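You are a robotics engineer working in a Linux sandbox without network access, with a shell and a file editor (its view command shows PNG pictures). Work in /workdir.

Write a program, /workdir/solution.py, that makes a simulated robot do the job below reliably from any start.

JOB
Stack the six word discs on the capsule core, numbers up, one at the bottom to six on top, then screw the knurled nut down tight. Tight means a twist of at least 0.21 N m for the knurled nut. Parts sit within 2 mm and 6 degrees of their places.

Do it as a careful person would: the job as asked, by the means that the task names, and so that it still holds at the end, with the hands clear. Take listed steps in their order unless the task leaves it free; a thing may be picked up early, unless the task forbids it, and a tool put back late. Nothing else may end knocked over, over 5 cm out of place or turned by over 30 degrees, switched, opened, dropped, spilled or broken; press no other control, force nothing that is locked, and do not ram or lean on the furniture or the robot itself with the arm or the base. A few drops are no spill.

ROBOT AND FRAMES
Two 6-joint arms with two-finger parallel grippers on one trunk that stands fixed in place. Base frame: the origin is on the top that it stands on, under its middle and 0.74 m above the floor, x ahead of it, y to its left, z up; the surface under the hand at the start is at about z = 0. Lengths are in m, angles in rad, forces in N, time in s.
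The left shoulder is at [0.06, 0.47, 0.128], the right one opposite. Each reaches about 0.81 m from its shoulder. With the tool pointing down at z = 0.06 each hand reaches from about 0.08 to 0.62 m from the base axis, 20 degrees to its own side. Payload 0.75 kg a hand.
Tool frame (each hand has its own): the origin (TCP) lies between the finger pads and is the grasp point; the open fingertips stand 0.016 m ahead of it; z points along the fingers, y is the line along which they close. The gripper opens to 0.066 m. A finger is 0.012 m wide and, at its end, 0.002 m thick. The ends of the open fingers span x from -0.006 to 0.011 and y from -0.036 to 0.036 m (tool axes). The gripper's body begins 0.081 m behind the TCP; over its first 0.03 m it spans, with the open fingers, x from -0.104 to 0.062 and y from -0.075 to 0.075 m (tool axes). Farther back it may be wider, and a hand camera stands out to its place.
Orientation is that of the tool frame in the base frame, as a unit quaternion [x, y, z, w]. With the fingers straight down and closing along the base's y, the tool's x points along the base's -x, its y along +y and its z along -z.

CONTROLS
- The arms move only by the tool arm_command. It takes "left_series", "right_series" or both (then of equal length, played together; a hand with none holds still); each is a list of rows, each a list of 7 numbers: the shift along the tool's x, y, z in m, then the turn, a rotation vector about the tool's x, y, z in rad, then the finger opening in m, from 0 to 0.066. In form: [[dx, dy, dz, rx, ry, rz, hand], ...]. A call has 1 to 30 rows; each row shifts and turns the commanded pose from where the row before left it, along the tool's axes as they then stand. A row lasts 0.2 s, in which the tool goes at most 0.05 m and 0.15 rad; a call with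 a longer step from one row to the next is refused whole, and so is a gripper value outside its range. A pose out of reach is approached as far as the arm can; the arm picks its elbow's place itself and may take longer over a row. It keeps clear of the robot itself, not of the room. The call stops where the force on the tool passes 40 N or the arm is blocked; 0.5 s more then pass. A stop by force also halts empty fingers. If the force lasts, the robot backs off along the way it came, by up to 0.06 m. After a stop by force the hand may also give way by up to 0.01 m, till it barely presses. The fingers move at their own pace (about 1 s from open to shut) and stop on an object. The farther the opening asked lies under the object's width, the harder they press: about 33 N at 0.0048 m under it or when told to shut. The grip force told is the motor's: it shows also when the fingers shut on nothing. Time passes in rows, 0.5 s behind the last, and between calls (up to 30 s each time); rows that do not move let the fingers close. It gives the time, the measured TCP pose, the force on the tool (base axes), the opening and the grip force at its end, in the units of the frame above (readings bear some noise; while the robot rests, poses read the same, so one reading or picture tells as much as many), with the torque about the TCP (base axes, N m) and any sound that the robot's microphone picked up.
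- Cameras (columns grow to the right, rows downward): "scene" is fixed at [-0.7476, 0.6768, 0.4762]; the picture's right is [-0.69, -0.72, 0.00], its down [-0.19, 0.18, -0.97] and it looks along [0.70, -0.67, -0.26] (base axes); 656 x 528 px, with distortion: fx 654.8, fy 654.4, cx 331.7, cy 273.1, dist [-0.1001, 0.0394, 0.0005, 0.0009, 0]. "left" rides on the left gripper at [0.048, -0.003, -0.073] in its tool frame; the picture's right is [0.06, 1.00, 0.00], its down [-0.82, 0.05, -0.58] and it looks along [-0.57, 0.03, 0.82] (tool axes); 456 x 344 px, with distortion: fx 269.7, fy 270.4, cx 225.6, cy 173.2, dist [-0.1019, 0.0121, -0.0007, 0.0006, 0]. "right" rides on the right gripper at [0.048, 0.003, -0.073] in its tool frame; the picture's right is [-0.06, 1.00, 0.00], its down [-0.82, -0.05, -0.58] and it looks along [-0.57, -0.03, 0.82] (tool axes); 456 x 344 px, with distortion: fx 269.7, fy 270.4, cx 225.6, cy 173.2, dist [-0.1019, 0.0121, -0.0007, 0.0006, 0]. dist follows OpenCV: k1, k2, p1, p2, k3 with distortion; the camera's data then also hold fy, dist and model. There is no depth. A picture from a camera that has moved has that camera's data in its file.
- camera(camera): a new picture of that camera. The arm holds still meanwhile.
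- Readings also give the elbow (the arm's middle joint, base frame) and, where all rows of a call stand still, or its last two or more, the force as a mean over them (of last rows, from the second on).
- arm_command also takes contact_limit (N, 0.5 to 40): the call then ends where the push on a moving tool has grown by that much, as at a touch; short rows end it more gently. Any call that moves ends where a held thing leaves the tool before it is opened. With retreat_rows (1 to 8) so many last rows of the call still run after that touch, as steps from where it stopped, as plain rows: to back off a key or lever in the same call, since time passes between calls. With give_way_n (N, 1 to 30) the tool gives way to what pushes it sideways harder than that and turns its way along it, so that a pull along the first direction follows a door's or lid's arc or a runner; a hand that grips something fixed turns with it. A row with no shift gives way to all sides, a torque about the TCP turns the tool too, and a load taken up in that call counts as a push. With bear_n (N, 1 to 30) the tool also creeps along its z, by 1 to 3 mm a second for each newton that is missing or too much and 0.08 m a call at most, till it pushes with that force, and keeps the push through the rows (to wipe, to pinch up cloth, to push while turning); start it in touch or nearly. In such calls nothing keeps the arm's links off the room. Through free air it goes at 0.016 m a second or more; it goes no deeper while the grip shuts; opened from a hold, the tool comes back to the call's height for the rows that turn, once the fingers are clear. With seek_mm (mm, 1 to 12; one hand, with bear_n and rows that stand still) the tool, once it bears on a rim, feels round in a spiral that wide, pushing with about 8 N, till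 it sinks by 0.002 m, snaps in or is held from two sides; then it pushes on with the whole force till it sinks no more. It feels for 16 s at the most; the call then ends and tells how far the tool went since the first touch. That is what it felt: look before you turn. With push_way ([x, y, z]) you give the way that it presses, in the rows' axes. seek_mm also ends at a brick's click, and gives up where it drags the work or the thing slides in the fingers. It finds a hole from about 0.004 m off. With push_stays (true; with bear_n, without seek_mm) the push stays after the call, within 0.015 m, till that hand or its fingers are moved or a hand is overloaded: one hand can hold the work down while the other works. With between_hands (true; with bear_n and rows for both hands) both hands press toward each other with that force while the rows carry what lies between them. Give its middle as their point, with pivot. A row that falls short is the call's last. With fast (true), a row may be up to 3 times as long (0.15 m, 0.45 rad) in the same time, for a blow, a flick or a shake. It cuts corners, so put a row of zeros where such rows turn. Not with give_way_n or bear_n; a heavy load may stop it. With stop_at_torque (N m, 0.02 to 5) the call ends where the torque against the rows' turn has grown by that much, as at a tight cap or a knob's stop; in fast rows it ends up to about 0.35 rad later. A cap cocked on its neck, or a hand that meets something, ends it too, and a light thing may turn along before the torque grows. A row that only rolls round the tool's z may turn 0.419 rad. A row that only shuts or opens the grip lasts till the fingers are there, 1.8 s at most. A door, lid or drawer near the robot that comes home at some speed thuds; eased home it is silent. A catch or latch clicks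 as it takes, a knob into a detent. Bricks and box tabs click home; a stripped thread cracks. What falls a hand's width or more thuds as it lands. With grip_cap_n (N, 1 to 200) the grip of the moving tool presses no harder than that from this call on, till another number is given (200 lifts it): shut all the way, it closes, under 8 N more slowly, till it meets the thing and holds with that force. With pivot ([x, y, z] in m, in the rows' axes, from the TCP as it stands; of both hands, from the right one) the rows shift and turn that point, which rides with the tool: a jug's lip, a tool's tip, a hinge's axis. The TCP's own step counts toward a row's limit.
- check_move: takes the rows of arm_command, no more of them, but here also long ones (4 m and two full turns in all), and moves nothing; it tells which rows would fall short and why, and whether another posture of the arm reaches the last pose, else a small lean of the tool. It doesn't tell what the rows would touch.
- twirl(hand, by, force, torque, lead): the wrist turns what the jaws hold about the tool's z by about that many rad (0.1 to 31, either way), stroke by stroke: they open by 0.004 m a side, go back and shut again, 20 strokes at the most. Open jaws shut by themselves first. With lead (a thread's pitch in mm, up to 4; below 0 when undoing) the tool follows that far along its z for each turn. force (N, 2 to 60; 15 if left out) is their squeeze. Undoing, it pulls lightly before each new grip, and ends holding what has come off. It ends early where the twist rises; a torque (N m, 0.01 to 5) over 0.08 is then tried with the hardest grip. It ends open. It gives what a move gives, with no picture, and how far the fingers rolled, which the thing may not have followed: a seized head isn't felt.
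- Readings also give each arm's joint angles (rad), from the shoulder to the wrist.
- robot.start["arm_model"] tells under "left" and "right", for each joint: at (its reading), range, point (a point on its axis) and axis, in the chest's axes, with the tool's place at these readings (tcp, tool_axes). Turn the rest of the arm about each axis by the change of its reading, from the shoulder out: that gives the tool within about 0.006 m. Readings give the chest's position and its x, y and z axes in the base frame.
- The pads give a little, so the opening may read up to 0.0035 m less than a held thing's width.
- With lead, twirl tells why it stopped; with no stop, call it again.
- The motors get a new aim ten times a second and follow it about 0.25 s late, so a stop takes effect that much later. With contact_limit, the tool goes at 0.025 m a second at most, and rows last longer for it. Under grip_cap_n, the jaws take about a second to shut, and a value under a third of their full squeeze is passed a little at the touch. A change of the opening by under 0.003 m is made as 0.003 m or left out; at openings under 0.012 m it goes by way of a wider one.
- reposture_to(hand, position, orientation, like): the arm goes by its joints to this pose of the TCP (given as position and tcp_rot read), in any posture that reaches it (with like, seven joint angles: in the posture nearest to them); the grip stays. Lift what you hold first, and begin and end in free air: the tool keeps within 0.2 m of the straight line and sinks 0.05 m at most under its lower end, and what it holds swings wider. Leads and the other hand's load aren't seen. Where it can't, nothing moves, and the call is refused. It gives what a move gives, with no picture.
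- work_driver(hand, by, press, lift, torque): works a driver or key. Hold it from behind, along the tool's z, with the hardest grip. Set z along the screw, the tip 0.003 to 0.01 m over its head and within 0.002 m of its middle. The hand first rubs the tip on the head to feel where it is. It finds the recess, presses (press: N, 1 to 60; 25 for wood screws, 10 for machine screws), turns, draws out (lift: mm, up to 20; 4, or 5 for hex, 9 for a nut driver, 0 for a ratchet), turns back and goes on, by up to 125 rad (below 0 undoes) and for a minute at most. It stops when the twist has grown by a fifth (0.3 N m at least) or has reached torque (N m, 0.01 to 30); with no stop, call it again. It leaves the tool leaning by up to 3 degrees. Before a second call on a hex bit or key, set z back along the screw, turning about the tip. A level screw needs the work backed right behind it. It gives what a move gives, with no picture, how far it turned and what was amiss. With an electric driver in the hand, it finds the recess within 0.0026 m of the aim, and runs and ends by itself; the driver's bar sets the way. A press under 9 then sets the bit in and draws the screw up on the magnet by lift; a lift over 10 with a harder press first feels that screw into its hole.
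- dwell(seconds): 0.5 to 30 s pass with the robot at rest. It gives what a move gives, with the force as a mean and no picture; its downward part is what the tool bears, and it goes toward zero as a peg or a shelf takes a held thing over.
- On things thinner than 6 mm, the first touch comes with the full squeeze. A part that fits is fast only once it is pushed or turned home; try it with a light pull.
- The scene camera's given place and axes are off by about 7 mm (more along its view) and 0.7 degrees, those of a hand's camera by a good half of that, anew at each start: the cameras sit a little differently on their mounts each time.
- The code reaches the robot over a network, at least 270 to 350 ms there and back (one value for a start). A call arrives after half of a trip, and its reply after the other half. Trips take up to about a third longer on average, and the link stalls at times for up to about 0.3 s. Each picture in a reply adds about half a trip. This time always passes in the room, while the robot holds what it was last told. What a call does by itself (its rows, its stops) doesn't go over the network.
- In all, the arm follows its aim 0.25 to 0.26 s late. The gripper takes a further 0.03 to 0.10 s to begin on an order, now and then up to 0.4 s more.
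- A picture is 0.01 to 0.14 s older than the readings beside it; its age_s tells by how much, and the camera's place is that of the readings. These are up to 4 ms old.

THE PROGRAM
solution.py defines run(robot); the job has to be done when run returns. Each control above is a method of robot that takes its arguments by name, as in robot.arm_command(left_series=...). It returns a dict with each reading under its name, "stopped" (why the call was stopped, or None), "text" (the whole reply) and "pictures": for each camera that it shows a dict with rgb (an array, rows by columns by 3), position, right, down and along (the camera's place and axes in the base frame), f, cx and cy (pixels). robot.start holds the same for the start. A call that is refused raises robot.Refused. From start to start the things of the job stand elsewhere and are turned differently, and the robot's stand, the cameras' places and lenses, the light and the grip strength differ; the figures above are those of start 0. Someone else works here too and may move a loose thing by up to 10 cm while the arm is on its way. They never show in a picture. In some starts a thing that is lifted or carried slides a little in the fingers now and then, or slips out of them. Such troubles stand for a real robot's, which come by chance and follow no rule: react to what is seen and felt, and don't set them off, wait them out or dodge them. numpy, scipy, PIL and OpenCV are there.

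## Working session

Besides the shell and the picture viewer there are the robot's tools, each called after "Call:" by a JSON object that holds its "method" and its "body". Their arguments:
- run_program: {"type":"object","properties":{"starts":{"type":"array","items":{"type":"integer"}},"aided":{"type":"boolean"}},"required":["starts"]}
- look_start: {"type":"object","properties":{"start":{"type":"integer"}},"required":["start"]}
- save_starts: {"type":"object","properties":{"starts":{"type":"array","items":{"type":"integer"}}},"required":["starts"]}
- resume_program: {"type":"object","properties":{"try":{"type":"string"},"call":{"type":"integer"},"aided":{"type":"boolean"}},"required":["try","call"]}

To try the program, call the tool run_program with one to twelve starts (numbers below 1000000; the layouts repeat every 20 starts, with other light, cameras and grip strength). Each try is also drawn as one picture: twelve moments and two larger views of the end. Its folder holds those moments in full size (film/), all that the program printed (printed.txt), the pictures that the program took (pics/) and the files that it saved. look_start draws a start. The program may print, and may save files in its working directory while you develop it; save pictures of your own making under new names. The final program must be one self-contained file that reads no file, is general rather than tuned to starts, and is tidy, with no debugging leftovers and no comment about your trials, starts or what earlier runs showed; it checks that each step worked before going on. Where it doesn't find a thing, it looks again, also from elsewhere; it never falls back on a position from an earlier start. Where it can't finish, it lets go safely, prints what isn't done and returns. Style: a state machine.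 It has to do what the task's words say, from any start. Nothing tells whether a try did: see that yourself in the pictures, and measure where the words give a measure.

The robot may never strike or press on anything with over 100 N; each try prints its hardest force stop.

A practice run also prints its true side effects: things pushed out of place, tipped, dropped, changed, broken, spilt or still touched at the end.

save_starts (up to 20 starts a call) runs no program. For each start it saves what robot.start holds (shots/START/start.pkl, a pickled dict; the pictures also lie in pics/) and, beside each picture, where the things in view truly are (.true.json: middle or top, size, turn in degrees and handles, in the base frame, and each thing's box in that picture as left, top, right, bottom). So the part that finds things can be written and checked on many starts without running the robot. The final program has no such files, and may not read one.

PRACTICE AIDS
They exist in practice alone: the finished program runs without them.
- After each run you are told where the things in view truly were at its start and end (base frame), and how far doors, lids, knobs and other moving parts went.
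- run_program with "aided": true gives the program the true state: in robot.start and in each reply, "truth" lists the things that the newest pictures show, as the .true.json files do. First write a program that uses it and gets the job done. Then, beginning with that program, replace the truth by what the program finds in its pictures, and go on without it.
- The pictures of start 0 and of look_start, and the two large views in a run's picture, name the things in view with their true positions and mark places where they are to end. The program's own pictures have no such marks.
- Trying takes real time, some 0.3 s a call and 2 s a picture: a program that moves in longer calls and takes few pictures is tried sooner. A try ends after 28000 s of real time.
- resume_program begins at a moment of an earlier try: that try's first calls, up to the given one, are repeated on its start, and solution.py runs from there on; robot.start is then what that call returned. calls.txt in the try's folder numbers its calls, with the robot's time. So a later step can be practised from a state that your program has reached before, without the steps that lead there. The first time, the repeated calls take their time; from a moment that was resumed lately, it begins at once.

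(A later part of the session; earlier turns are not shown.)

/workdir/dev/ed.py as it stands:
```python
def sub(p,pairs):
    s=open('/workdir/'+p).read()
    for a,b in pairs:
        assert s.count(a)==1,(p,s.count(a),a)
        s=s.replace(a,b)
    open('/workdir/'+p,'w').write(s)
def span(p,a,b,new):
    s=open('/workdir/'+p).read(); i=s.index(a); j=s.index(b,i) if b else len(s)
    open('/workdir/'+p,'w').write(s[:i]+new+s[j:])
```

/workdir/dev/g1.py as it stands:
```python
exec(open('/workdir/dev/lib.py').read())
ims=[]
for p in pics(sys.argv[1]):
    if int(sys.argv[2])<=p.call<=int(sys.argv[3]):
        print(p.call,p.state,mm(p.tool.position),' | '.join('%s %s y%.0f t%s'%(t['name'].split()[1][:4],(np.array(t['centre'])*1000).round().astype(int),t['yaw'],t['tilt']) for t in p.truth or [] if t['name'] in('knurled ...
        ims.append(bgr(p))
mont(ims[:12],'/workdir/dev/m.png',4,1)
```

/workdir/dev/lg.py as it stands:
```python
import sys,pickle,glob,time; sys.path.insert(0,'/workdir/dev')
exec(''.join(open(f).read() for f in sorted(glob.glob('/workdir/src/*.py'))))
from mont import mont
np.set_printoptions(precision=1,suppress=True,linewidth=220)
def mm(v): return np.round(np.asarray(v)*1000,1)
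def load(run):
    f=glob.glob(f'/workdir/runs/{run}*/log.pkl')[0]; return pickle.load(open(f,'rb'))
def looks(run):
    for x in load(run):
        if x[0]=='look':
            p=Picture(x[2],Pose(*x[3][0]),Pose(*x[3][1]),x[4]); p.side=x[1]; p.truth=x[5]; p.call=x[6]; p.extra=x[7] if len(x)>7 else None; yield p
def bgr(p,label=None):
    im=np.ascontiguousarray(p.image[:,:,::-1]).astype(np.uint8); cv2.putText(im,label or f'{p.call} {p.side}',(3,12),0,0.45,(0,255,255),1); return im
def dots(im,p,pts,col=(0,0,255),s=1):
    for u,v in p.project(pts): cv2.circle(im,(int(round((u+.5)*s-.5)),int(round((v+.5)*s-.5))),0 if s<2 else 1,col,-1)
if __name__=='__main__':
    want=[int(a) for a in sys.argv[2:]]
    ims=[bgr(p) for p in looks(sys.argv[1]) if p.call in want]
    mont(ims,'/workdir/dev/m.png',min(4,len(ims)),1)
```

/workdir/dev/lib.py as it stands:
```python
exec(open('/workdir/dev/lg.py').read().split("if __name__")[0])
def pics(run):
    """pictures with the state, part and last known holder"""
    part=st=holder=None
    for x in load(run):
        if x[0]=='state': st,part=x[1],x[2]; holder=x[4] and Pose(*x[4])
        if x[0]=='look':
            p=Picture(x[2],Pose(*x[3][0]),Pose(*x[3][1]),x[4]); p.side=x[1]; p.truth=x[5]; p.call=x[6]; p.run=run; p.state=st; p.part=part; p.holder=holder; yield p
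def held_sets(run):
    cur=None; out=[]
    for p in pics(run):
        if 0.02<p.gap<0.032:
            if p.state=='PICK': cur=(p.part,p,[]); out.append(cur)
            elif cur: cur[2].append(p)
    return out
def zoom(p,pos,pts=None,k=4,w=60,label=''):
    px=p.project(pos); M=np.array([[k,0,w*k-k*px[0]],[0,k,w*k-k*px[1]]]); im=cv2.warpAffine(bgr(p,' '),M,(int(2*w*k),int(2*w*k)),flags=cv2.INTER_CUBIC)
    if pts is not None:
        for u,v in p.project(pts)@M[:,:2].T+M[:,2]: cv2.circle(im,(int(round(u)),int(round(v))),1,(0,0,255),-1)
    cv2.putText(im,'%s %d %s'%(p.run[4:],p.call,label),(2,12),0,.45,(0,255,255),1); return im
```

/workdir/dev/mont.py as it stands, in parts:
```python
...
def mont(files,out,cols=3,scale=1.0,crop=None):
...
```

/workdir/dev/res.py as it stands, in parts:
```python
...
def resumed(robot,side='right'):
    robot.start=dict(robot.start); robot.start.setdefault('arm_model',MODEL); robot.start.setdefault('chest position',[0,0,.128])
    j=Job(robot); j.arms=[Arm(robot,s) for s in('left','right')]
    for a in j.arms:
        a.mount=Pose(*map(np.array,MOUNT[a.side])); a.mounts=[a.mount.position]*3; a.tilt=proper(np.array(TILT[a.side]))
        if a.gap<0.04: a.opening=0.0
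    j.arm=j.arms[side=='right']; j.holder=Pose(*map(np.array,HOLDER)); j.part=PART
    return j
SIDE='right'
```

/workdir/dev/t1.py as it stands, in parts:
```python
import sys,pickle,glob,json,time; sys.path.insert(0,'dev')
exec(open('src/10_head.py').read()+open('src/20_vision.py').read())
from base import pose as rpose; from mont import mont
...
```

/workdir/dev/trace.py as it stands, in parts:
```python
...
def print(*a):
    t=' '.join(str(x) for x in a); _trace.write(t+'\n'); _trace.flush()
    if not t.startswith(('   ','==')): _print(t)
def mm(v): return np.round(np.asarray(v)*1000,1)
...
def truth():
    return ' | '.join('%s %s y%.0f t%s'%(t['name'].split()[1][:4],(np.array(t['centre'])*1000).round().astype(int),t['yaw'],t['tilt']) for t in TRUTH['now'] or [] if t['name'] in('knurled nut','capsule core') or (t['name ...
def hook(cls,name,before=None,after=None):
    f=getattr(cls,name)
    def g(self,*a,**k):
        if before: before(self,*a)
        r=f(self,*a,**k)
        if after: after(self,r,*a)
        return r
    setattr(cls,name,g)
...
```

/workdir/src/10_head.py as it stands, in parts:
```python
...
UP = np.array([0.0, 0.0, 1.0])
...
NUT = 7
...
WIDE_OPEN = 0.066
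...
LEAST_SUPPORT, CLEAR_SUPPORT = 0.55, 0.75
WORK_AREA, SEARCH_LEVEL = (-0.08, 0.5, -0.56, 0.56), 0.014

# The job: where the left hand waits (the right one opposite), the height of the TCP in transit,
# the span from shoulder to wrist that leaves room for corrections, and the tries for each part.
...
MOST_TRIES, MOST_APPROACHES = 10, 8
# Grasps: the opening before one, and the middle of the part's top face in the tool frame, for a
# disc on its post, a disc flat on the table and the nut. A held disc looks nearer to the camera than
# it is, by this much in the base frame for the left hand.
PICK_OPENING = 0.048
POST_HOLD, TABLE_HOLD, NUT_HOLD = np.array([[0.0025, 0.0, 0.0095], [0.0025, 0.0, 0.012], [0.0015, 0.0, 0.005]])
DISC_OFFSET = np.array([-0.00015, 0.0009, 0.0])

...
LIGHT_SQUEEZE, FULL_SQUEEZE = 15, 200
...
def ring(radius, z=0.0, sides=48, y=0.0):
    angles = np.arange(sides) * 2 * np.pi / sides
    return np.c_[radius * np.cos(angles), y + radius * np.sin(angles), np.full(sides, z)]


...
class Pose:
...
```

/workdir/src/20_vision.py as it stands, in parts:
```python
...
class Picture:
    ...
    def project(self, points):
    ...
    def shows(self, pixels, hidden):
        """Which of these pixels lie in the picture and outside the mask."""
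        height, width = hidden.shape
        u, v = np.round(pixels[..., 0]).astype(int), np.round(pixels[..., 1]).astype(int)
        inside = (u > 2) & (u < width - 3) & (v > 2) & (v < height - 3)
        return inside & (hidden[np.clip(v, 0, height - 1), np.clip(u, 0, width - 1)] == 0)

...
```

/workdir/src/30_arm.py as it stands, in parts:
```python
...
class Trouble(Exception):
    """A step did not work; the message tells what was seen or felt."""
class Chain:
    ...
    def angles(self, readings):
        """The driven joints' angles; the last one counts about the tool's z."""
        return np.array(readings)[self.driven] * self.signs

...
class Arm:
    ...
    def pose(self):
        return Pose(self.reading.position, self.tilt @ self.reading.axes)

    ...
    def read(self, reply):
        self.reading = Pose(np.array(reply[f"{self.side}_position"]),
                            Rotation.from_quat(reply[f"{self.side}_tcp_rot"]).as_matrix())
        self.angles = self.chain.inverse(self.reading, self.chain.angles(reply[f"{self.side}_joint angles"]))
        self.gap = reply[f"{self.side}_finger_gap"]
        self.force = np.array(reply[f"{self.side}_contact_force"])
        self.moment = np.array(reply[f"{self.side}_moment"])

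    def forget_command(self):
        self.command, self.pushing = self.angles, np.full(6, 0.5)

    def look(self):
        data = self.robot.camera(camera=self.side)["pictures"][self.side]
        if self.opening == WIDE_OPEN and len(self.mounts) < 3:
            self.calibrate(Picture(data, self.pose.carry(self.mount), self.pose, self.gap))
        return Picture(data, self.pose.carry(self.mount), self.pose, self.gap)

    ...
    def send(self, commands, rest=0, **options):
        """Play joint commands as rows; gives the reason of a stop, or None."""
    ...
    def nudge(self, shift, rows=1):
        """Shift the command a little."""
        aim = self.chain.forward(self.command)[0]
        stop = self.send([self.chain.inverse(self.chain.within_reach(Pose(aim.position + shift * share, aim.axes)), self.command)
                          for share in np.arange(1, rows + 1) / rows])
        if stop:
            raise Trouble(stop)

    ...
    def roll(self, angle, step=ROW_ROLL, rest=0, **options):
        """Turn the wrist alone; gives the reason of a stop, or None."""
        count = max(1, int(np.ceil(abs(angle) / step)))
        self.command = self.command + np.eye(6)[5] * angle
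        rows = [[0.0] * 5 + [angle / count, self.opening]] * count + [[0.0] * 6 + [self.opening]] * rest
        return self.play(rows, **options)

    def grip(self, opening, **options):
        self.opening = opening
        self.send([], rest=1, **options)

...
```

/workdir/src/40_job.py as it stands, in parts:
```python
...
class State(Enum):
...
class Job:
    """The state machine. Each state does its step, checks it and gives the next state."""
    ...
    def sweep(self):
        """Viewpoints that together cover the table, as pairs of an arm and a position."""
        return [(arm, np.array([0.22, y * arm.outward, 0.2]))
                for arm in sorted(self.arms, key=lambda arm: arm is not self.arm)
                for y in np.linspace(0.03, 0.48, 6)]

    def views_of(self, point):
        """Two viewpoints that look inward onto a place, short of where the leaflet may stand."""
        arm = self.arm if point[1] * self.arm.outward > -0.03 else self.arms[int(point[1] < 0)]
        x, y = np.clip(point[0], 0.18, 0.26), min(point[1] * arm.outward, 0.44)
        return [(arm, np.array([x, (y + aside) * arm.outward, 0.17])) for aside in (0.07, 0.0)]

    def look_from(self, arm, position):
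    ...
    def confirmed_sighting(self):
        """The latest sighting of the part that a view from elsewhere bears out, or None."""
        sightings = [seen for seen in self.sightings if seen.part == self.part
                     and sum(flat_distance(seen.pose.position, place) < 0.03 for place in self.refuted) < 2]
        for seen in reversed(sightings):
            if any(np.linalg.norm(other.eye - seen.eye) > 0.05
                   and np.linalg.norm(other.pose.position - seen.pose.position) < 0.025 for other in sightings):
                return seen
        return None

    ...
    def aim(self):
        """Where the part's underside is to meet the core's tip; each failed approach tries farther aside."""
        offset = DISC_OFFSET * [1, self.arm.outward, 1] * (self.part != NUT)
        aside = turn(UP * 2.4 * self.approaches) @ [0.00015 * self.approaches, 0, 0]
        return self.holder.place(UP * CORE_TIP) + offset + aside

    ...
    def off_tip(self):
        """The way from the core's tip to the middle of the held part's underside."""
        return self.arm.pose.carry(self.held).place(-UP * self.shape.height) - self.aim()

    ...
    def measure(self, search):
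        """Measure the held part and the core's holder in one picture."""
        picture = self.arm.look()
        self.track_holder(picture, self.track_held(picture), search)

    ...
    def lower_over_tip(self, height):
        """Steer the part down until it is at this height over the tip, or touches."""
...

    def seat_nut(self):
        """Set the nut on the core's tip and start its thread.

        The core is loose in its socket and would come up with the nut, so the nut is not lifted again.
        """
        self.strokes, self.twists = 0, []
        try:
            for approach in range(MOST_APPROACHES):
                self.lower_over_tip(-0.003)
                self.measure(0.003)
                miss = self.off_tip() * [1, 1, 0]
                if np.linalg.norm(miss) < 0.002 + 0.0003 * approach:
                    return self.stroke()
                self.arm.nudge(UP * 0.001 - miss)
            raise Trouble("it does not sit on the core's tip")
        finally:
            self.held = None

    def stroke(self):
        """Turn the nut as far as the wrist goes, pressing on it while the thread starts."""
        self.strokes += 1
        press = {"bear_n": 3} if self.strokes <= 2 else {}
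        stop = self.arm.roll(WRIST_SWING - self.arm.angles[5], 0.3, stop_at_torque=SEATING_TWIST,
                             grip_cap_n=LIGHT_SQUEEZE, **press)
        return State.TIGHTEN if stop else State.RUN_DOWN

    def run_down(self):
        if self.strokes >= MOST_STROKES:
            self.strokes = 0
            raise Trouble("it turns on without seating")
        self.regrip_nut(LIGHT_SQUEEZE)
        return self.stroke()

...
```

```bash
cd /workdir && grep -B14 -A12 "do not come to rest" runs/041_start126/trace.txt | cut -c1-150; awk '/== TIGHTEN/{f=1} f' runs/041_start123/trace.txt | cut -c1-150 | head -150
```

```text
   [309]     e [ 0.4 -0.8  0.6] F [-4.9 -7.7  7.6]
   [310] held s0.98 v0.68 [0.5 0.  4.1] ax [ 0.7 -0.4]
   [310] holder s0.85 v0.54 [282.7 -43.3   3.4] ax [-0. -0.]
   [310]     e [ 0.4 -0.1  0.8] F [-4.9 -7.7  7.6]
   [311] roll q7 2.688 lead 0.012 at [283.4 -40.9  69.1] F [-3.2 -4.3  5. ] M [-6.  6.  6.]
== RUN_DOWN part 7 [311] t 407.6 cpu 19
   [312] grip 66 gap 65.9 force 0.0 at [284.2 -40.1  68.2]
   [312] settle True miss [ 0.8  0.8 -0.9] F [-1.7  0.4  2.3]
   [313] roll q7 -2.679 lead -0.015 at [285.3 -41.7  65.4] F [-0.5 -0.8  1.3] M [0. 4. 3.]
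   [314] right mount [ 43.9  -0.  -75.8] n3
   [314] holder s0.71 v0.77 [282.3 -43.4   3.3] ax [-0. -0.]
   [314] nut s0.94 v1.00 printed False in holder [ 1.3 -0.2 61.2]  
   [322] settle False miss [1.7 2.9 2.2] F [1.7 3.7 2. ]
   [330] settle False miss [-0.6 -1.9 -3.5] F [ 1.1  2.9 -2.1]
RUN_DOWN, the knurled nut: the fingers do not come to rest around it
== RECOVER part 7 [330] t 430.9 cpu 19
   [331] grip 66 gap 65.9 force 0.0 at [282.  -46.3  60.6]
   [332] r -> [282.  -46.3  90. ] err [-0.6  1.7  0.8] [ 0.5  0.2 -0.3] F [4.9 9.2 0. ] gap 65.9
   [333] grip 66 gap 65.9 force 0.0 at [281.4 -44.7  90.9]
== INSPECT part 7 [333] t 439.8 cpu 19
   [334] r -> [282.3 -43.4 140. ] err [-0.2 -1.8 -0.4] [-0.4 -0.2 -0.3] F [ 0.2 -0.3 -3.7] gap 65.9
   [335] holder s0.96 v0.73 [284.  -44.1   2.9] ax [-0.9  0. ] tilt [-0.8  3.4  0. ]
   [335] holder s0.95 v0.61 [281.9 -44.1   2.6] ax [ 0. -0.]
   [335] nut s0.92 v1.00 printed False in holder [ 1.4 -3.6 69.2]  
   [336] r -> [281.9 -44.1  63.1] err [-0.1  1.4  1. ] [ 0.4 -0.1  0.7] F [0.7 1.4 2.7] gap 65.9
   [336] inspected s0.92 v1.00 top [ 1.4 -3.6 69.2] False
== RUN_DOWN part 7 [336] t 445.6 cpu 20
== TIGHTEN part 7 [328] t 506.9 cpu 22
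   [329] grip 66 gap 66.0 force 0.1 at [234.4  52.8  59.5]
   [329] settle True miss [0. 0. 0.] F [0.4 3.1 0.9]
   [330] roll q7 -2.703 lead 0.007 at [234.1  53.   59.5] F [0.9 0.8 0.6] M [-14.  -4.   3.]
   [331] holder s0.79 v0.75 [235.8  53.4  -1.5] ax [ 0. -0.]
   [331] nut s0.96 v1.00 printed False in holder [ 1.6  1.2 57.2]  
   [334] settle True miss [-0.2  0.3  1.8] F [-3.  -9.1  0.4]
   [335] grip 0 gap 26.7 force 23.6 at [236.8  54.3  59.9]
   [336] roll q7 -2.687 lead 0.016 at [236.7  54.4  60. ] F [-2.8 -8.  -0.9] M [ 21. -14.   7.]
   [337] roll q7 -2.660 lead 0.019 at [236.9  54.4  60. ] F [ -4.4 -13.    0.3] M [19. -9.  5.]
   [338] roll q7 -2.638 lead 0.027 at [237.   54.3  59.9] F [1.8 5.4 6.4] M [-25.  11.  10.]
   [339] roll q7 -2.613 lead 0.032 at [237.   54.2  59.9] F [2.1 5.7 6.4] M [-20.  14.  14.]
   [340] roll q7 -2.578 lead 0.027 at [237.1  54.2  59.9] F [-1.  -3.4  3. ] M [-8.  9. 16.]
   [341] roll q7 -2.552 lead 0.031 at [237.3  54.3  59.9] F [-1.  -1.   3.7] M [-13.  11.  15.]
   [342] roll q7 -2.520 lead 0.029 at [237.6  54.4  59.8] F [ -3.2 -11.2  -0.4] M [ 25. -11.  15.]
   [343] roll q7 -2.493 lead 0.032 at [237.8  54.5  59.7] F [1.2 2.2 3.5] M [-17.  16.  12.]
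   [344] roll q7 -2.459 lead 0.028 at [237.9  54.5  59.7] F [1.6 3.2 4.9] M [-19.  16.  14.]
   [345] roll q7 -2.414 lead 0.014 at [238.2  54.8  59.7] F [1.4 2.3 3.8] M [-22.  16.  -1.]
   [346] roll q7 -2.393 lead 0.022 at [238.6  54.7  59.7] F [-1.5 -6.7 -0.2] M [  7. -12.  14.]
   [347] roll q7 -2.374 lead 0.033 at [239.   54.7  59.8] F [ -3.5 -11.2  -0.3] M [ 24. -11.  15.]
   [348] roll q7 -2.325 lead 0.014 at [240.1  55.1  59.6] F [-0.5 -3.6  1.4] M [10. -5.  4.]
   [348] twists [10.]
== TIGHTEN part 7 [348] t 534.5 cpu 23
   [349] grip 66 gap 66.0 force 0.1 at [239.6  55.1  59.3]
   [349] settle True miss [-0.5  0.  -0.3] F [-0.6 -3.   0.6]
   [350] roll q7 -2.694 lead 0.008 at [238.6  55.3  58.6] F [0.  3.1 1.7] M [-8. -4.  1.]
   [351] holder s0.76 v0.77 [235.5  53.6  -1.4] ax [ 0. -0.]
   [351] nut s0.97 v1.00 printed False in holder [ 1.7  1.6 57.6]  
   [354] settle True miss [-0.6 -0.7 -0.3] F [-1.8 -5.9 -2. ]
   [355] grip 0 gap 26.7 force 22.9 at [236.   54.4  61.3]
   [356] roll q7 -2.676 lead 0.025 at [235.9  54.4  61.3] F [-1.7 -6.7  0.4] M [19.  5. 12.]
   [357] roll q7 -2.649 lead 0.029 at [236.1  54.2  61.4] F [-2.6 -9.3  0. ] M [23.  5. 15.]
   [358] roll q7 -2.619 lead 0.029 at [236.2  54.1  61.4] F [-2.4 -9.2  0.6] M [26.  3. 16.]
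   [359] roll q7 -2.594 lead 0.033 at [236.2  54.1  61.5] F [-0.6 -4.6  0.2] M [ 5. -6. 20.]
   [360] roll q7 -2.561 lead 0.031 at [236.8  54.3  61.5] F [ 0.3 -2.7  0. ] M [  1. -12.  19.]
   [361] roll q7 -2.539 lead 0.039 at [236.9  54.3  61.5] F [-0.6 -6.4  0.2] M [  7. -12.  19.]
   [362] roll q7 -2.504 lead 0.034 at [236.9  54.2  61.6] F [ -2.5 -11.   -0.1] M [29. -1. 19.]
   [363] roll q7 -2.479 lead 0.038 at [237.   54.2  61.6] F [-0.7 -4.  -0.5] M [-7. -4. 19.]
   [364] roll q7 -2.445 lead 0.034 at [237.2  54.2  61.7] F [-2.7 -9.  -0.2] M [22.  3. 19.]
   [365] roll q7 -2.419 lead 0.038 at [237.3  54.4  61.4] F [2.9 4.9 1.3] M [-24.   0.  17.]
   [366] roll q7 -2.369 lead 0.019 at [237.7  54.4  61.4] F [-0.1 -2.7 -0.5] M [-7. 13.  6.]
   [367] roll q7 -2.346 lead 0.026 at [238.5  54.2  61.4] F [ 4.3 10.6  5.3] M [-27.  -3.   6.]
   [367] twists [10. 15.]
== TIGHTEN part 7 [367] t 560.2 cpu 23
   [368] grip 66 gap 65.5 force 0.1 at [233.8  56.   61.2]
   [369] settle True miss [-1.5  0.5 -0.7] F [2.8 8.7 2. ]
   [370] roll q7 -2.699 lead 0.004 at [237.5  54.4  60.6] F [ 0.9  5.3 -0.5] M [-9. -6.  0.]
   [371] holder s0.75 v0.77 [235.9  53.9  -1.7] ax [ 0. -0.]
   [371] nut s0.97 v1.00 printed False in holder [ 0.8  1.2 56.4]  
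   [373] settle True miss [ 0.5 -0.5  0.1] F [2.4 7.6 0.6]
   [374] grip 0 gap 26.7 force 22.8 at [236.7  53.9  58.9]
   [375] roll q7 -2.687 lead 0.028 at [236.7  53.8  58.9] F [-1.1 -6.6  0.2] M [27.  0. 11.]
   [376] roll q7 -2.656 lead 0.027 at [236.8  53.8  59. ] F [-0.8 -7.4  0. ] M [21. -1. 18.]
   [377] roll q7 -2.628 lead 0.030 at [236.9  53.8  59. ] F [-0.1 -0.8  0.5] M [-10.  -3.  17.]
   [378] roll q7 -2.600 lead 0.031 at [236.8  53.8  59. ] F [-1.5 -7.1  0.2] M [20. -4. 20.]
   [379] roll q7 -2.575 lead 0.036 at [236.9  53.8  59. ] F [-0.4 -1.   0.2] M [-3. -6. 16.]
   [380] roll q7 -2.541 lead 0.032 at [236.7  53.6  59.1] F [-3.1 -8.1  0. ] M [19. -1. 19.]
   [381] roll q7 -2.517 lead 0.038 at [236.6  53.6  59.1] F [-1.4 -7.7  1.1] M [20.  2. 21.]
   [382] roll q7 -2.477 lead 0.028 at [237.   53.8  59. ] F [ 3.3 10.5  5.2] M [-24.  10.  16.]
   [383] roll q7 -2.451 lead 0.032 at [237.1  53.9  59. ] F [ 0.9  1.4 -0.5] M [ 8.  6. 18.]
   [384] roll q7 -2.423 lead 0.034 at [237.1  53.9  59. ] F [2.3 3.5 0.4] M [-4.  9. 23.]
   [385] roll q7 -2.395 lead 0.037 at [237.3  53.8  59. ] F [3.1 7.5 2.1] M [-22.   3.  20.]
   [386] roll q7 -2.361 lead 0.032 at [237.5  53.9  59.1] F [-0.6 -5.8  0. ] M [17.  8. 22.]
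   [387] roll q7 -2.335 lead 0.036 at [237.5  53.9  58.9] F [3.9 7.2 2.4] M [-22.  -1.  18.]
   [388] roll q7 -2.292 lead 0.023 at [238.3  53.7  59. ] F [ 0.4  1.5 -0.3] M [2. 2. 9.]
   [389] roll q7 -2.274 lead 0.035 at [238.6  53.8  59. ] F [1.6 5.8 1.2] M [-27.  -7.  15.]
   [390] roll q7 -2.227 lead 0.018 at [238.8  53.3  59.5] F [-3.  -9.1  0. ] M [ 25. -10.   8.]
   [391] roll q7 -2.201 lead 0.022 at [239.7  53.8  59.3] F [ 4.8 10.1  2.5] M [-22.   1.   5.]
   [391] twists [10. 15. 16.]
== TIGHTEN part 7 [391] t 593.2 cpu 23
   [392] grip 66 gap 66.0 force 0.1 at [236.   54.3  59.5]
   [392] settle True miss [-3.7  0.5  0.2] F [-0.9  0.6 -0.8]
   [393] roll q7 -2.690 lead 0.007 at [235.6  53.7  59.3] F [0.9 3.6 0.9] M [-10.   6.   1.]
   [394] holder s0.75 v0.78 [235.9  53.5  -1.5] ax [ 0. -0.]
   [394] nut s0.96 v1.00 printed False in holder [ 0.2 -0.5 54.7]  
   [395] settle True miss [-0.2  0.7 -1.7] F [ 3. 10.  1.]
   [396] grip 0 gap 26.9 force 22.7 at [235.4  52.9  57.3]
   [397] roll q7 -2.672 lead 0.019 at [235.5  52.8  57.4] F [-0.3 -2.2  0.3] M [23. -4.  7.]
   [398] roll q7 -2.640 lead 0.017 at [235.8  52.9  57.1] F [ 3.5 10.9  2.3] M [-18.  13.   5.]
   [399] roll q7 -2.618 lead 0.025 at [235.8  52.8  57.1] F [ 4.1  8.3 -0.3] M [-15.  -5.   6.]
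   [400] roll q7 -2.587 lead 0.024 at [235.5  52.6  57.2] F [1.4 2.1 0.3] M [16.  0. 15.]
   [401] roll q7 -2.561 lead 0.028 at [235.2  52.5  57.3] F [-0.6 -2.   0.2] M [27. -2. 18.]
   [402] roll q7 -2.544 lead 0.040 at [235.2  52.4  57.3] F [-0.6 -0.8  0. ] M [ 11. -14.  25.]
   [403] roll q7 -2.512 lead 0.038 at [235.   52.5  57.4] F [ 1.6  4.4 -0.9] M [-7. -9. 20.]
   [404] roll q7 -2.481 lead 0.038 at [235.2  52.6  57.4] F [-1.1 -6.8 -1. ] M [35. -5. 21.]
   [405] roll q7 -2.460 lead 0.047 at [235.1  52.5  57.5] F [-1.1 -6.5 -0.8] M [31.  2. 32.]
   [406] roll q7 -2.431 lead 0.048 at [235.1  52.5  57.5] F [-0.4 -2.5 -0.9] M [ 12. -11.  30.]
   [407] roll q7 -2.398 lead 0.045 at [235.2  52.6  57.7] F [-1.9 -5.8 -0.2] M [36.  0. 34.]
   [408] roll q7 -2.368 lead 0.044 at [235.5  52.7  57.7] F [ 1.3  1.8 -0.6] M [-2. -1. 27.]
   [409] roll q7 -2.332 lead 0.039 at [235.6  52.5  57.9] F [-1.1 -8.  -0.2] M [35.  1. 29.]
   [410] roll q7 -2.305 lead 0.042 at [235.8  52.6  58. ] F [-1.5 -5.9  0. ] M [25.  1. 31.]
   [411] roll q7 -2.274 lead 0.041 at [236.5  53.   57.9] F [ 4.3  9.7 -0.5] M [-23.   0.  22.]
   [412] roll q7 -2.244 lead 0.041 at [236.8  53.1  57.9] F [ 1.1  0.1 -0.3] M [ 9.  0. 23.]
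   [413] roll q7 -2.212 lead 0.039 at [237.   52.9  58.1] F [ 1.5 -0.8  0.5] M [13.  1. 24.]
   [414] roll q7 -2.170 lead 0.027 at [237.9  53.2  57.9] F [ 5.  13.3  1.4] M [-23.  -2.  12.]
   [415] grip 66 gap 65.8 force 0.1 at [236.5  51.5  58.1]
   [415] twists [10. 15. 16. 27.]
== INSPECT part 7 [415] t 627.4 cpu 24
   [416] r -> [235.9  23.5 110. ] err [-0.6  2.2  1.9] [ 0.6  0.2 -0. ] F [2.7 7.6 0. ] gap 65.8
   [417] holder s0.88 v0.67 [237.4  53.9  -1.5] ax [-0.3  0.3] tilt [ 1.6  2.2 -0. ]
   [417] holder s0.89 v0.67 [236.8  54.5  -1.4] ax [-0. -0.]
   [417] nut s0.98 v1.00 printed False in holder [ 0.  -3.4 58. ]  
   [417] inspected s0.98 v1.00 top [ 0.  -3.4 58. ] False
== FINISH part 7 [417] t 633.3 cpu 24
   [418] grip 66 gap 65.8 force 0.0 at [235.3  25.5 112.3]
   [419] r -> [ 240. -380.  220.] err [ 3.3 -2.9 -1.4] [0.3 0.3 0.2] F [4.4 3.  1.3] gap 65.8
Done: six discs are stacked and the nut has taken a twist of about 0.27 N m.
```

```bash
cd /workdir && python dev/g1.py 041_start114 288 323
```

```text
288 FIND_PART [212.6 -27.5 201.2] 
290 FIND_PART [ 222.3 -119.   201.3] 
292 FIND_PART [ 216.2 -208.9  200.8] 
294 FIND_PART [ 181.8 -271.7  169.7] 
296 FIND_PART [ 179.8 -202.9  168.1] 
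298 FIND_PART [ 218.6 -297.5  200.2] 
300 FIND_PART [ 217.9 -391.2  201. ] 
302 FIND_PART [ 219.6 -480.3  198.5] 
307 INSPECT [230.6   6.6 145.7] 
309 FIND_PART [ 218.2 -508.7  164.1] 
311 FIND_PART [ 220.4 -440.2  171.7] 
313 FIND_PART [ 175.9 -266.9  169.9] 
315 FIND_PART [ 181.7 -199.3  172.5] 
317 FIND_PART [221.  -32.9 199.5] 
319 FIND_PART [ 222.5 -117.9  201.2] 
321 FIND_PART [ 219.  -211.6  201.9] 
323 PICK [  76.8 -201.3   74.5] 
```

View /workdir/dev/m.png

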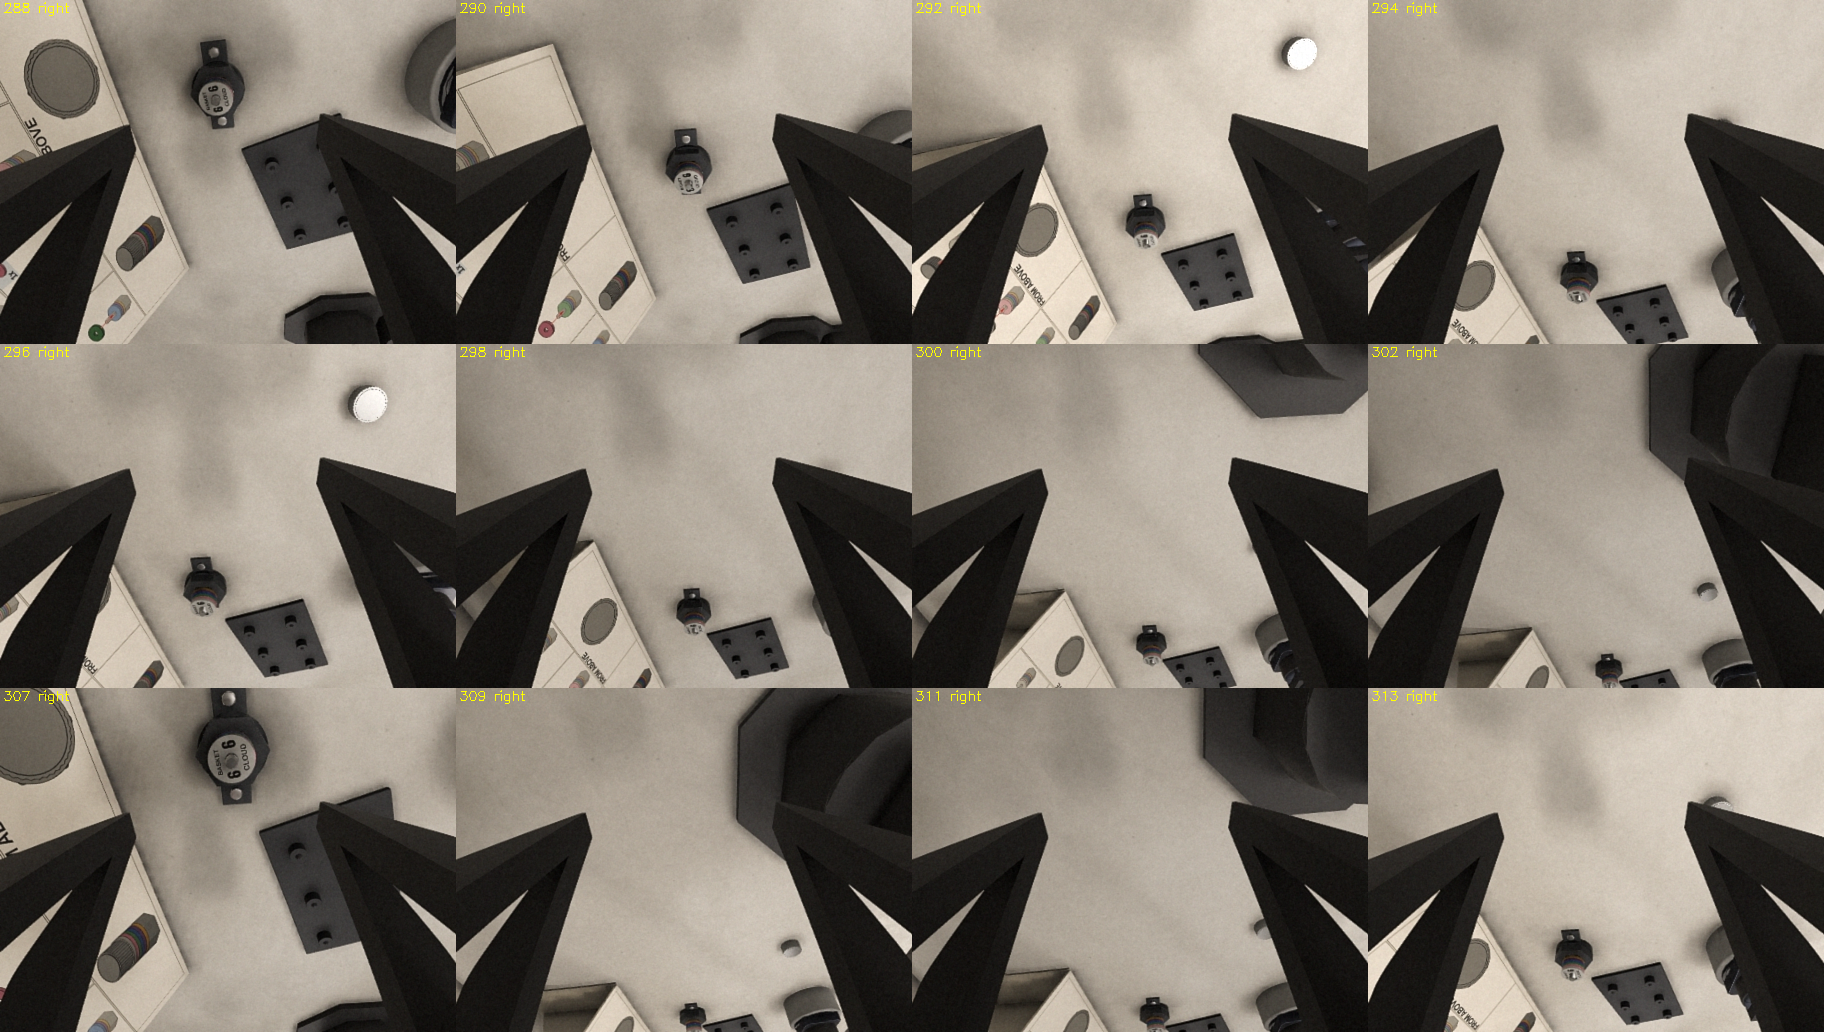

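```bash
cd /workdir && cat > dev/y3.py <<'EOF'
exec(open('/workdir/dev/lib.py').read())
P={}
for p in pics('041_start114'):
    if p.call in (279,292): P[p.side]=p
xs=np.arange(0.0,0.46,0.005); ys=np.arange(-0.5,0.5,0.005)
G=np.stack(np.broadcast_arrays(xs[:,None],ys[None],0.01),-1)
def seen(side,pos):
    p=copy(P[side]); p.camera=Pose(p.camera.position-p.tool.position+pos,p.camera.axes)
    ok=np.mean([p.shows(p.project(G+r),p.fingers) for r in ring(0.016,0,8)],axis=0)>0.85
    d=np.linalg.norm(G-p.camera.position,axis=-1)
    return ok&(np.linalg.norm((G-p.camera.position)[...,:2],axis=-1)<1.35*(p.camera.position[2]-.014))&(d<0.38)
def cover(views):
    return sum(seen(s,np.array([x,y*o,z])).astype(int) for s,o in(('left',1),('right',-1)) for x,y,z in views)
ims=[]
for views in eval(sys.argv[1]):
    c=cover(views); im=np.array([[0,0,255],[0,200,255],[0,200,0],[0,120,0]],np.uint8)[np.clip(c,0,3)][::-1,::-1]
    im=cv2.resize(im,None,fx=4,fy=4,interpolation=0)
    for x in(.1,.2,.3,.4): cv2.line(im,(0,int((0.46-x)*800)),(800,int((0.46-x)*800)),(0,0,0))
    for y in np.arange(-.4,.41,.1): cv2.line(im,(int((0.5-y)*800),0),(int((0.5-y)*800),400),(0,0,0))
    ims.append(im)
mont(ims,'/workdir/dev/m.png',2,1)
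EOF
python dev/y3.py "[[(0.22,y,0.2) for y in np.linspace(.03,.48,6)],[(0.22,y,0.2) for y in np.linspace(.0,.48,9)],[(0.22,y,0.26) for y in np.linspace(.03,.48,6)],[(0.22,y,0.22) for y in np.linspace(-.01,.48,8)]]"
```

```text
(no output)
```

View /workdir/dev/m.png

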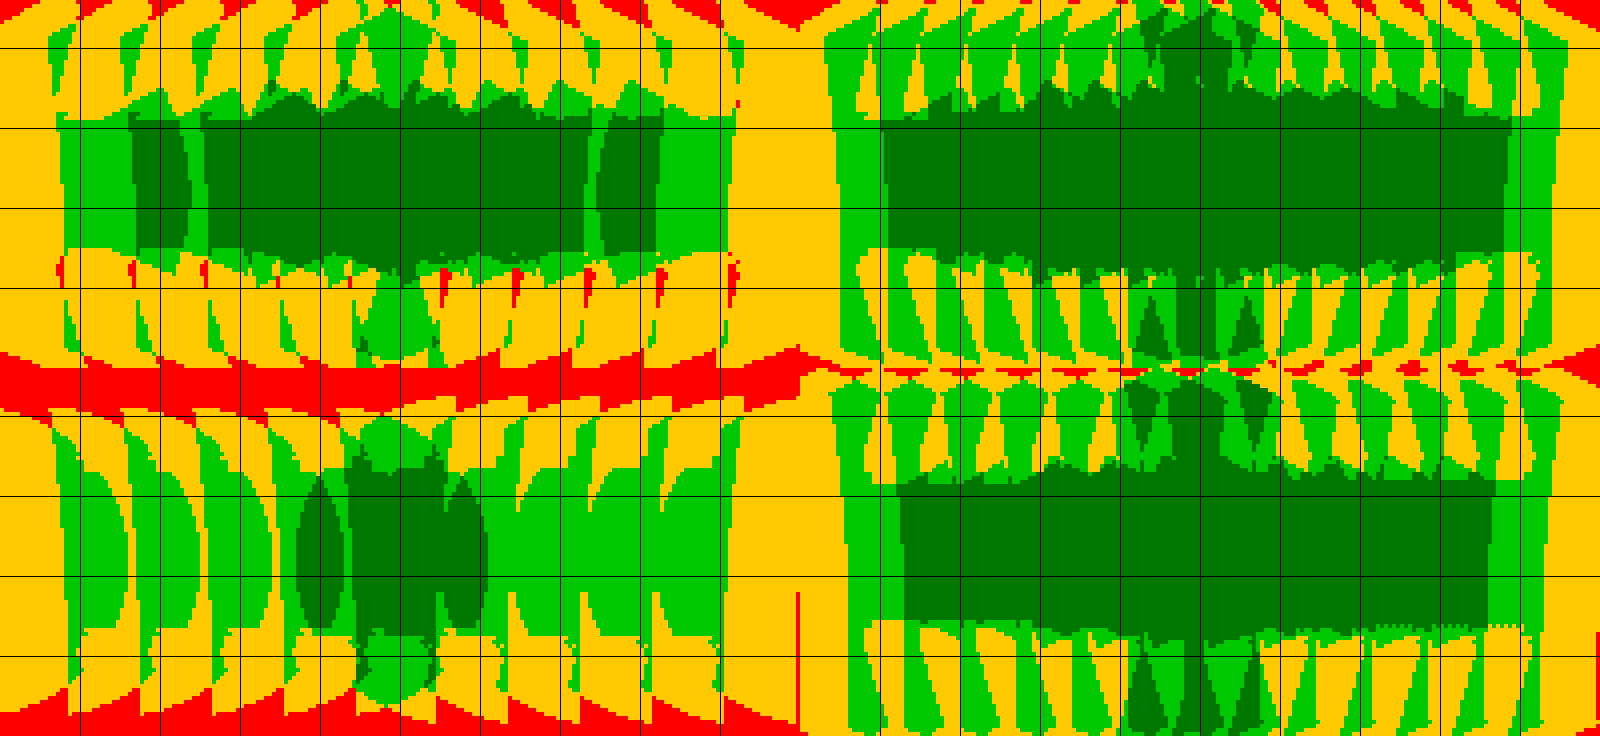

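```bash
cd /workdir && cp -r src src_v2 && cat > /tmp/e.py <<'EOF'
exec(open('dev/ed.py').read())
sub('src/10_head.py',[('''A held disc looks nearer to the camera than
# it is, by this much in the base frame for the left hand.''','''A held part looks nearer to the camera than
# it is, by this much in the left tool's frame.'''),
('DISC_OFFSET = np.array([-0.00015, 0.0009, 0.0])','HELD_OFFSET = np.array([0.0009, -0.00015, 0.0])'),
('''WORK_AREA, SEARCH_LEVEL = (-0.08, 0.5, -0.56, 0.56), 0.014
''','''WORK_AREA, SEARCH_LEVEL = (-0.08, 0.5, -0.56, 0.56), 0.014
VIEW_YS, NEAREST_VIEW_XS = (0.1, 0.18, 0.28, 0.36), (0.18, 0.1, 0.1, 0.18)
''')])
sub('src/30_arm.py',[('''    def grip(self, opening''','''    def feel_for_hole(self):
        """Press the held part on what it rests on, and rub it about until it drops in."""
        self.send([], rest=2, bear_n=4, seek_mm=8, grip_cap_n=FULL_SQUEEZE)
        self.forget_command()

    def grip(self, opening''')])
sub('src/40_job.py',[('''        offset = DISC_OFFSET * [1, self.arm.outward, 1] * (self.part != NUT)
''','''        offset = self.arm.pose.axes @ (HELD_OFFSET * [1, self.arm.outward, 1])
'''),
('''        """Viewpoints that together cover the table, as pairs of an arm and a position."""
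        return [(arm, np.array([0.22, y * arm.outward, 0.2]))
''','''        """Viewpoints that together cover the table, as pairs of an arm and a position; other ones at each try."""
        return [(arm, np.array([(0.22, 0.18, 0.25)[self.tries % 3], y * arm.outward, 0.2]))
'''),('np.linspace(0.03, 0.48, 6)','np.linspace(0.02, 0.47, 7)'),
('''onto a place, short of where the leaflet may stand."""''','''onto a place, clear of the robot and of where the leaflet may stand."""'''),
('''        x, y = np.clip(point[0], 0.18, 0.26), min(point[1] * arm.outward, 0.44)
        return [(arm, np.array([x, (y + aside) * arm.outward, 0.17])) for aside in (0.07, 0.0)]
''','''        return [(arm, np.array([np.clip(point[0], np.interp(y, VIEW_YS, NEAREST_VIEW_XS), 0.26), y * arm.outward, 0.17]))
                for y in min(point[1] * arm.outward, 0.44) + np.array([0.07, 0.0])]
'''),('other.eye - seen.eye) > 0.05','other.eye - seen.eye) > 0.04')])
span('src/40_job.py','    def seat_nut(self):','    def stroke(self):','''    def seat_nut(self):
        """Set the nut on the core's tip and start its thread. If it has not caught, it wanders as it turns.

        The core is loose in its socket and would come up with the nut, so the nut is not lifted again.
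        """
        try:
            for attempt in range(4):
                self.centre_on_tip()
                if attempt:
                    self.arm.feel_for_hole()
                    self.centre_on_tip()
                self.strokes, self.twists, start = 0, [], self.arm.angles[5]
                state = self.stroke()
                self.measure(0.008)
                if np.linalg.norm(self.off_tip()[:2]) < 0.0025 + 0.0004 * attempt:
                    return state
                self.arm.roll(start - self.arm.angles[5], 0.3)
            raise Trouble("its thread does not catch")
        finally:
            self.held = None

    def centre_on_tip(self):
        for approach in range(MOST_APPROACHES):
            self.lower_over_tip(-0.003)
            self.measure(0.006)
            miss = self.off_tip() * [1, 1, 0]
            if np.linalg.norm(miss) < 0.0015 + 0.0003 * approach:
                return
            self.arm.nudge(UP * 0.001 - miss)
        raise Trouble("it does not sit on the core's tip")

''')
EOF
python /tmp/e.py && sed -n '/def seat_nut/,/def run_down/p' src/40_job.py && cat > dev/p17.py <<'EOF'
# resume with the nut in the fingers above the core; optional bias of the first aim
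def run(robot):
    j=resumed(robot,SIDE); a=j.arm
    j.held=Pose(NUT_HOLD*[1,1,0.6],np.diag([-1.,1,-1])); j.viewed=(a,0.0)
    aim=j.aim
    j.aim=lambda: aim()+np.array(BIAS)/1000
    hook(Job,'centre_on_tip',after=lambda j,r: print('centred',CALLS[0],mm(Job.off_tip(j)),truth()))
    hook(Job,'stroke',after=lambda j,r: j.strokes==1 and (j.arm.look(),print('stroked',CALLS[0],truth())))
    hook(Arm,'feel_for_hole',after=lambda a,r: (a.look(),print('felt',CALLS[0],truth())))
    j.prepare=lambda: State.CARRY
    def stop():
        a.grip(WIDE_OPEN); a.look(); print('opened',truth()); return State.END
    j.run_down=stop
    j.run()
EOF
cat > dev/rb.sh <<'EOF'
# usage: rb.sh RUN CALL BIAS
python dev/mkres.py $1 $2 && echo "SIDE='right'; BIAS=$3" >> dev/res.py && python dev/build.py dev/res.py dev/p17.py
EOF
grep -h -A3 "== CARRY part 7" runs/041_start{116,121,128,126,123}/trace.txt | grep held | cut -c1-60; sh dev/rb.sh 041_start116 327 "[0,0,0]"
```

```text
    def seat_nut(self):
        """Set the nut on the core's tip and start its thread. If it has not caught, it wanders as it turns.

        The core is loose in its socket and would come up with the nut, so the nut is not lifted again.
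        """
        try:
            for attempt in range(4):
                self.centre_on_tip()
                if attempt:
                    self.arm.feel_for_hole()
                    self.centre_on_tip()
                self.strokes, self.twists, start = 0, [], self.arm.angles[5]
                state = self.stroke()
                self.measure(0.008)
                if np.linalg.norm(self.off_tip()[:2]) < 0.0025 + 0.0004 * attempt:
                    return state
                self.arm.roll(start - self.arm.angles[5], 0.3)
            raise Trouble("its thread does not catch")
        finally:
            self.held = None

    def centre_on_tip(self):
        for approach in range(MOST_APPROACHES):
            self.lower_over_tip(-0.003)
            self.measure(0.006)
            miss = self.off_tip() * [1, 1, 0]
            if np.linalg.norm(miss) < 0.0015 + 0.0003 * approach:
                return
            self.arm.nudge(UP * 0.001 - miss)
        raise Trouble("it does not sit on the core's tip")

    def stroke(self):
        """Turn the nut as far as the wrist goes, pressing on it while the thread starts."""
        self.strokes += 1
        press = {"bear_n": 3} if self.strokes <= 2 else {}
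        stop = self.arm.roll(WRIST_SWING - self.arm.angles[5], 0.3, stop_at_torque=SEATING_TWIST,
                             grip_cap_n=LIGHT_SQUEEZE, **press)
        return State.TIGHTEN if stop else State.RUN_DOWN

    def run_down(self):
   [327] held s0.98 v0.66 [ 2.5 -0.3  0.5] ax [0.4 0.3]
   [289] held s0.93 v0.68 [ 2.6 -0.4  4.2] ax [-0.2  0. ]
   [271] held s0.98 v0.70 [-1.  -0.2  4.7] ax [0.5 1.3]
   [293] held s0.99 v0.71 [0.6 0.1 4.1] ax [ 0.7 -0.4]
   [240] held s0.99 v0.66 [3.  0.1 2.9] ax [ 0.3 -0.1]
```

Call:
{"method": "resume_program", "body": {"try": "041_start116", "call": 327, "aided": true}}

```text
start 116: the program ran to its end; ended at 480 s after 23 calls; force stops 0; side effects: none; picture: runs/045_start116/film.png
truly, at the start (base frame, m): word disc middle [0.13, 0.109, 0.019], turned -70.0 degrees; word disc middle [0.194, 0.053, 0.019], turned -88.0 degrees; word disc middle [0.126, 0.168, 0.019], turned -79.0 degrees; word disc middle [0.186, 0.173, 0.019], turned -106.0 degrees; word disc middle [0.134, 0.049, 0.019], turned -61.0 degrees; word disc middle [0.19, 0.113, 0.019], turned -97.0 degrees; knurled nut middle [0.33, -0.16, 0.007], turned -115.0 degrees; capsule core middle [0.285, -0.05, 0.028], turned -90.0 degrees; capsule leaflet middle [0.519, -0.08, 0.133], turned -94.0 degrees; disc stand middle [0.16, 0.111, 0.01], turned -86.0 degrees
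truly, at the end (base frame, m): word disc middle [0.285, -0.05, 0.023], turned -69.0 degrees; word disc middle [0.285, -0.049, 0.026], turned -85.0 degrees; word disc middle [0.286, -0.05, 0.029], turned -71.0 degrees; word disc middle [0.286, -0.05, 0.032], turned -104.0 degrees; word disc middle [0.286, -0.05, 0.035], turned -60.0 degrees; word disc middle [0.286, -0.05, 0.038], turned -90.0 degrees; knurled nut middle [0.285, -0.05, 0.053], turned 75.0 degrees; capsule core middle [0.285, -0.05, 0.028], turned -90.0 degrees; disc stand middle [0.16, 0.111, 0.01], turned -86.0 degrees; capsule leaflet middle [0.519, -0.08, 0.133], turned -94.0 degrees
centred 18 [ 0.1 -0.6  1.3] disc [286 -49  38] y-90 t0 | nut [285 -49  54] y-113 t1 | core [285 -50  28] y-90 t0
stroked 20 disc [286 -48  39] y-91 t3 | nut [286 -48  54] y75 t3 | core [285 -49  29] y-90 t3
opened disc [286 -50  38] y-90 t0 | nut [285 -50  53] y75 t0 | core [285 -50  28] y-90 t0
```

```bash
cd /workdir && sh dev/rb.sh 041_start116 327 "[0,3,0]"
```

```text
(no output)
```

Call:
{"method": "resume_program", "body": {"try": "041_start116", "call": 327, "aided": true}}

```text
start 116: the program ran to its end; ended at 520 s after 46 calls; force stops 0; side effects: none; picture: runs/046_start116/film.png
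truly, at the start (base frame, m): word disc middle [0.13, 0.109, 0.019], turned -70.0 degrees; word disc middle [0.194, 0.053, 0.019], turned -88.0 degrees; word disc middle [0.126, 0.168, 0.019], turned -79.0 degrees; word disc middle [0.186, 0.173, 0.019], turned -106.0 degrees; word disc middle [0.134, 0.049, 0.019], turned -61.0 degrees; word disc middle [0.19, 0.113, 0.019], turned -97.0 degrees; knurled nut middle [0.33, -0.16, 0.007], turned -115.0 degrees; capsule core middle [0.285, -0.05, 0.028], turned -90.0 degrees; capsule leaflet middle [0.519, -0.08, 0.133], turned -94.0 degrees; disc stand middle [0.16, 0.111, 0.01], turned -86.0 degrees
truly, at the end (base frame, m): word disc middle [0.285, -0.049, 0.025], turned -68.0 degrees; word disc middle [0.285, -0.048, 0.028], turned -83.0 degrees; word disc middle [0.285, -0.048, 0.031], turned -69.0 degrees; word disc middle [0.285, -0.048, 0.034], turned -103.0 degrees; word disc middle [0.286, -0.047, 0.037], turned -60.0 degrees; word disc middle [0.286, -0.047, 0.04], turned -93.0 degrees; knurled nut middle [0.286, -0.046, 0.055], turned 15.0 degrees; capsule core middle [0.286, -0.049, 0.029], turned -90.0 degrees; disc stand middle [0.16, 0.111, 0.01], turned -86.0 degrees; capsule leaflet middle [0.519, -0.08, 0.133], turned -94.0 degrees
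centred 20 [-0.5  1.7  1.8] disc [285 -50  38] y-92 t0 | nut [285 -44  55] y-112 t2 | core [285 -50  28] y-90 t0
stroked 22 disc [285 -50  38] y-92 t0 | nut [291 -47  55] y74 t3 | core [285 -50  28] y-90 t0
centred 34 [-0.2  0.  -0.8] disc [285 -48  39] y-93 t4 | nut [285 -47  55] y-153 t4 | core [285 -49  29] y-90 t4
felt 36 disc [285 -51  39] y-93 t4 | nut [285 -53  55] y-153 t4 | core [285 -51  29] y-90 t4
centred 41 [ 0.9 -1.7 -0.6] disc [285 -49  39] y-93 t2 | nut [286 -49  54] y-153 t2 | core [285 -49  28] y-90 t2
stroked 43 disc [286 -47  37] y-60 t6 | disc [286 -47  40] y-93 t6 | nut [286 -46  55] y14 t6 | core [286 -49  29] y-90 t6
opened disc [286 -47  37] y-60 t5 | disc [286 -47  40] y-93 t5 | nut [286 -46  55] y15 t5 | core [286 -49  29] y-90 t5
```

```bash
cd /workdir && sh dev/rb.sh 041_start116 327 "[-3,0,0]"
```

```text
(no output)
```

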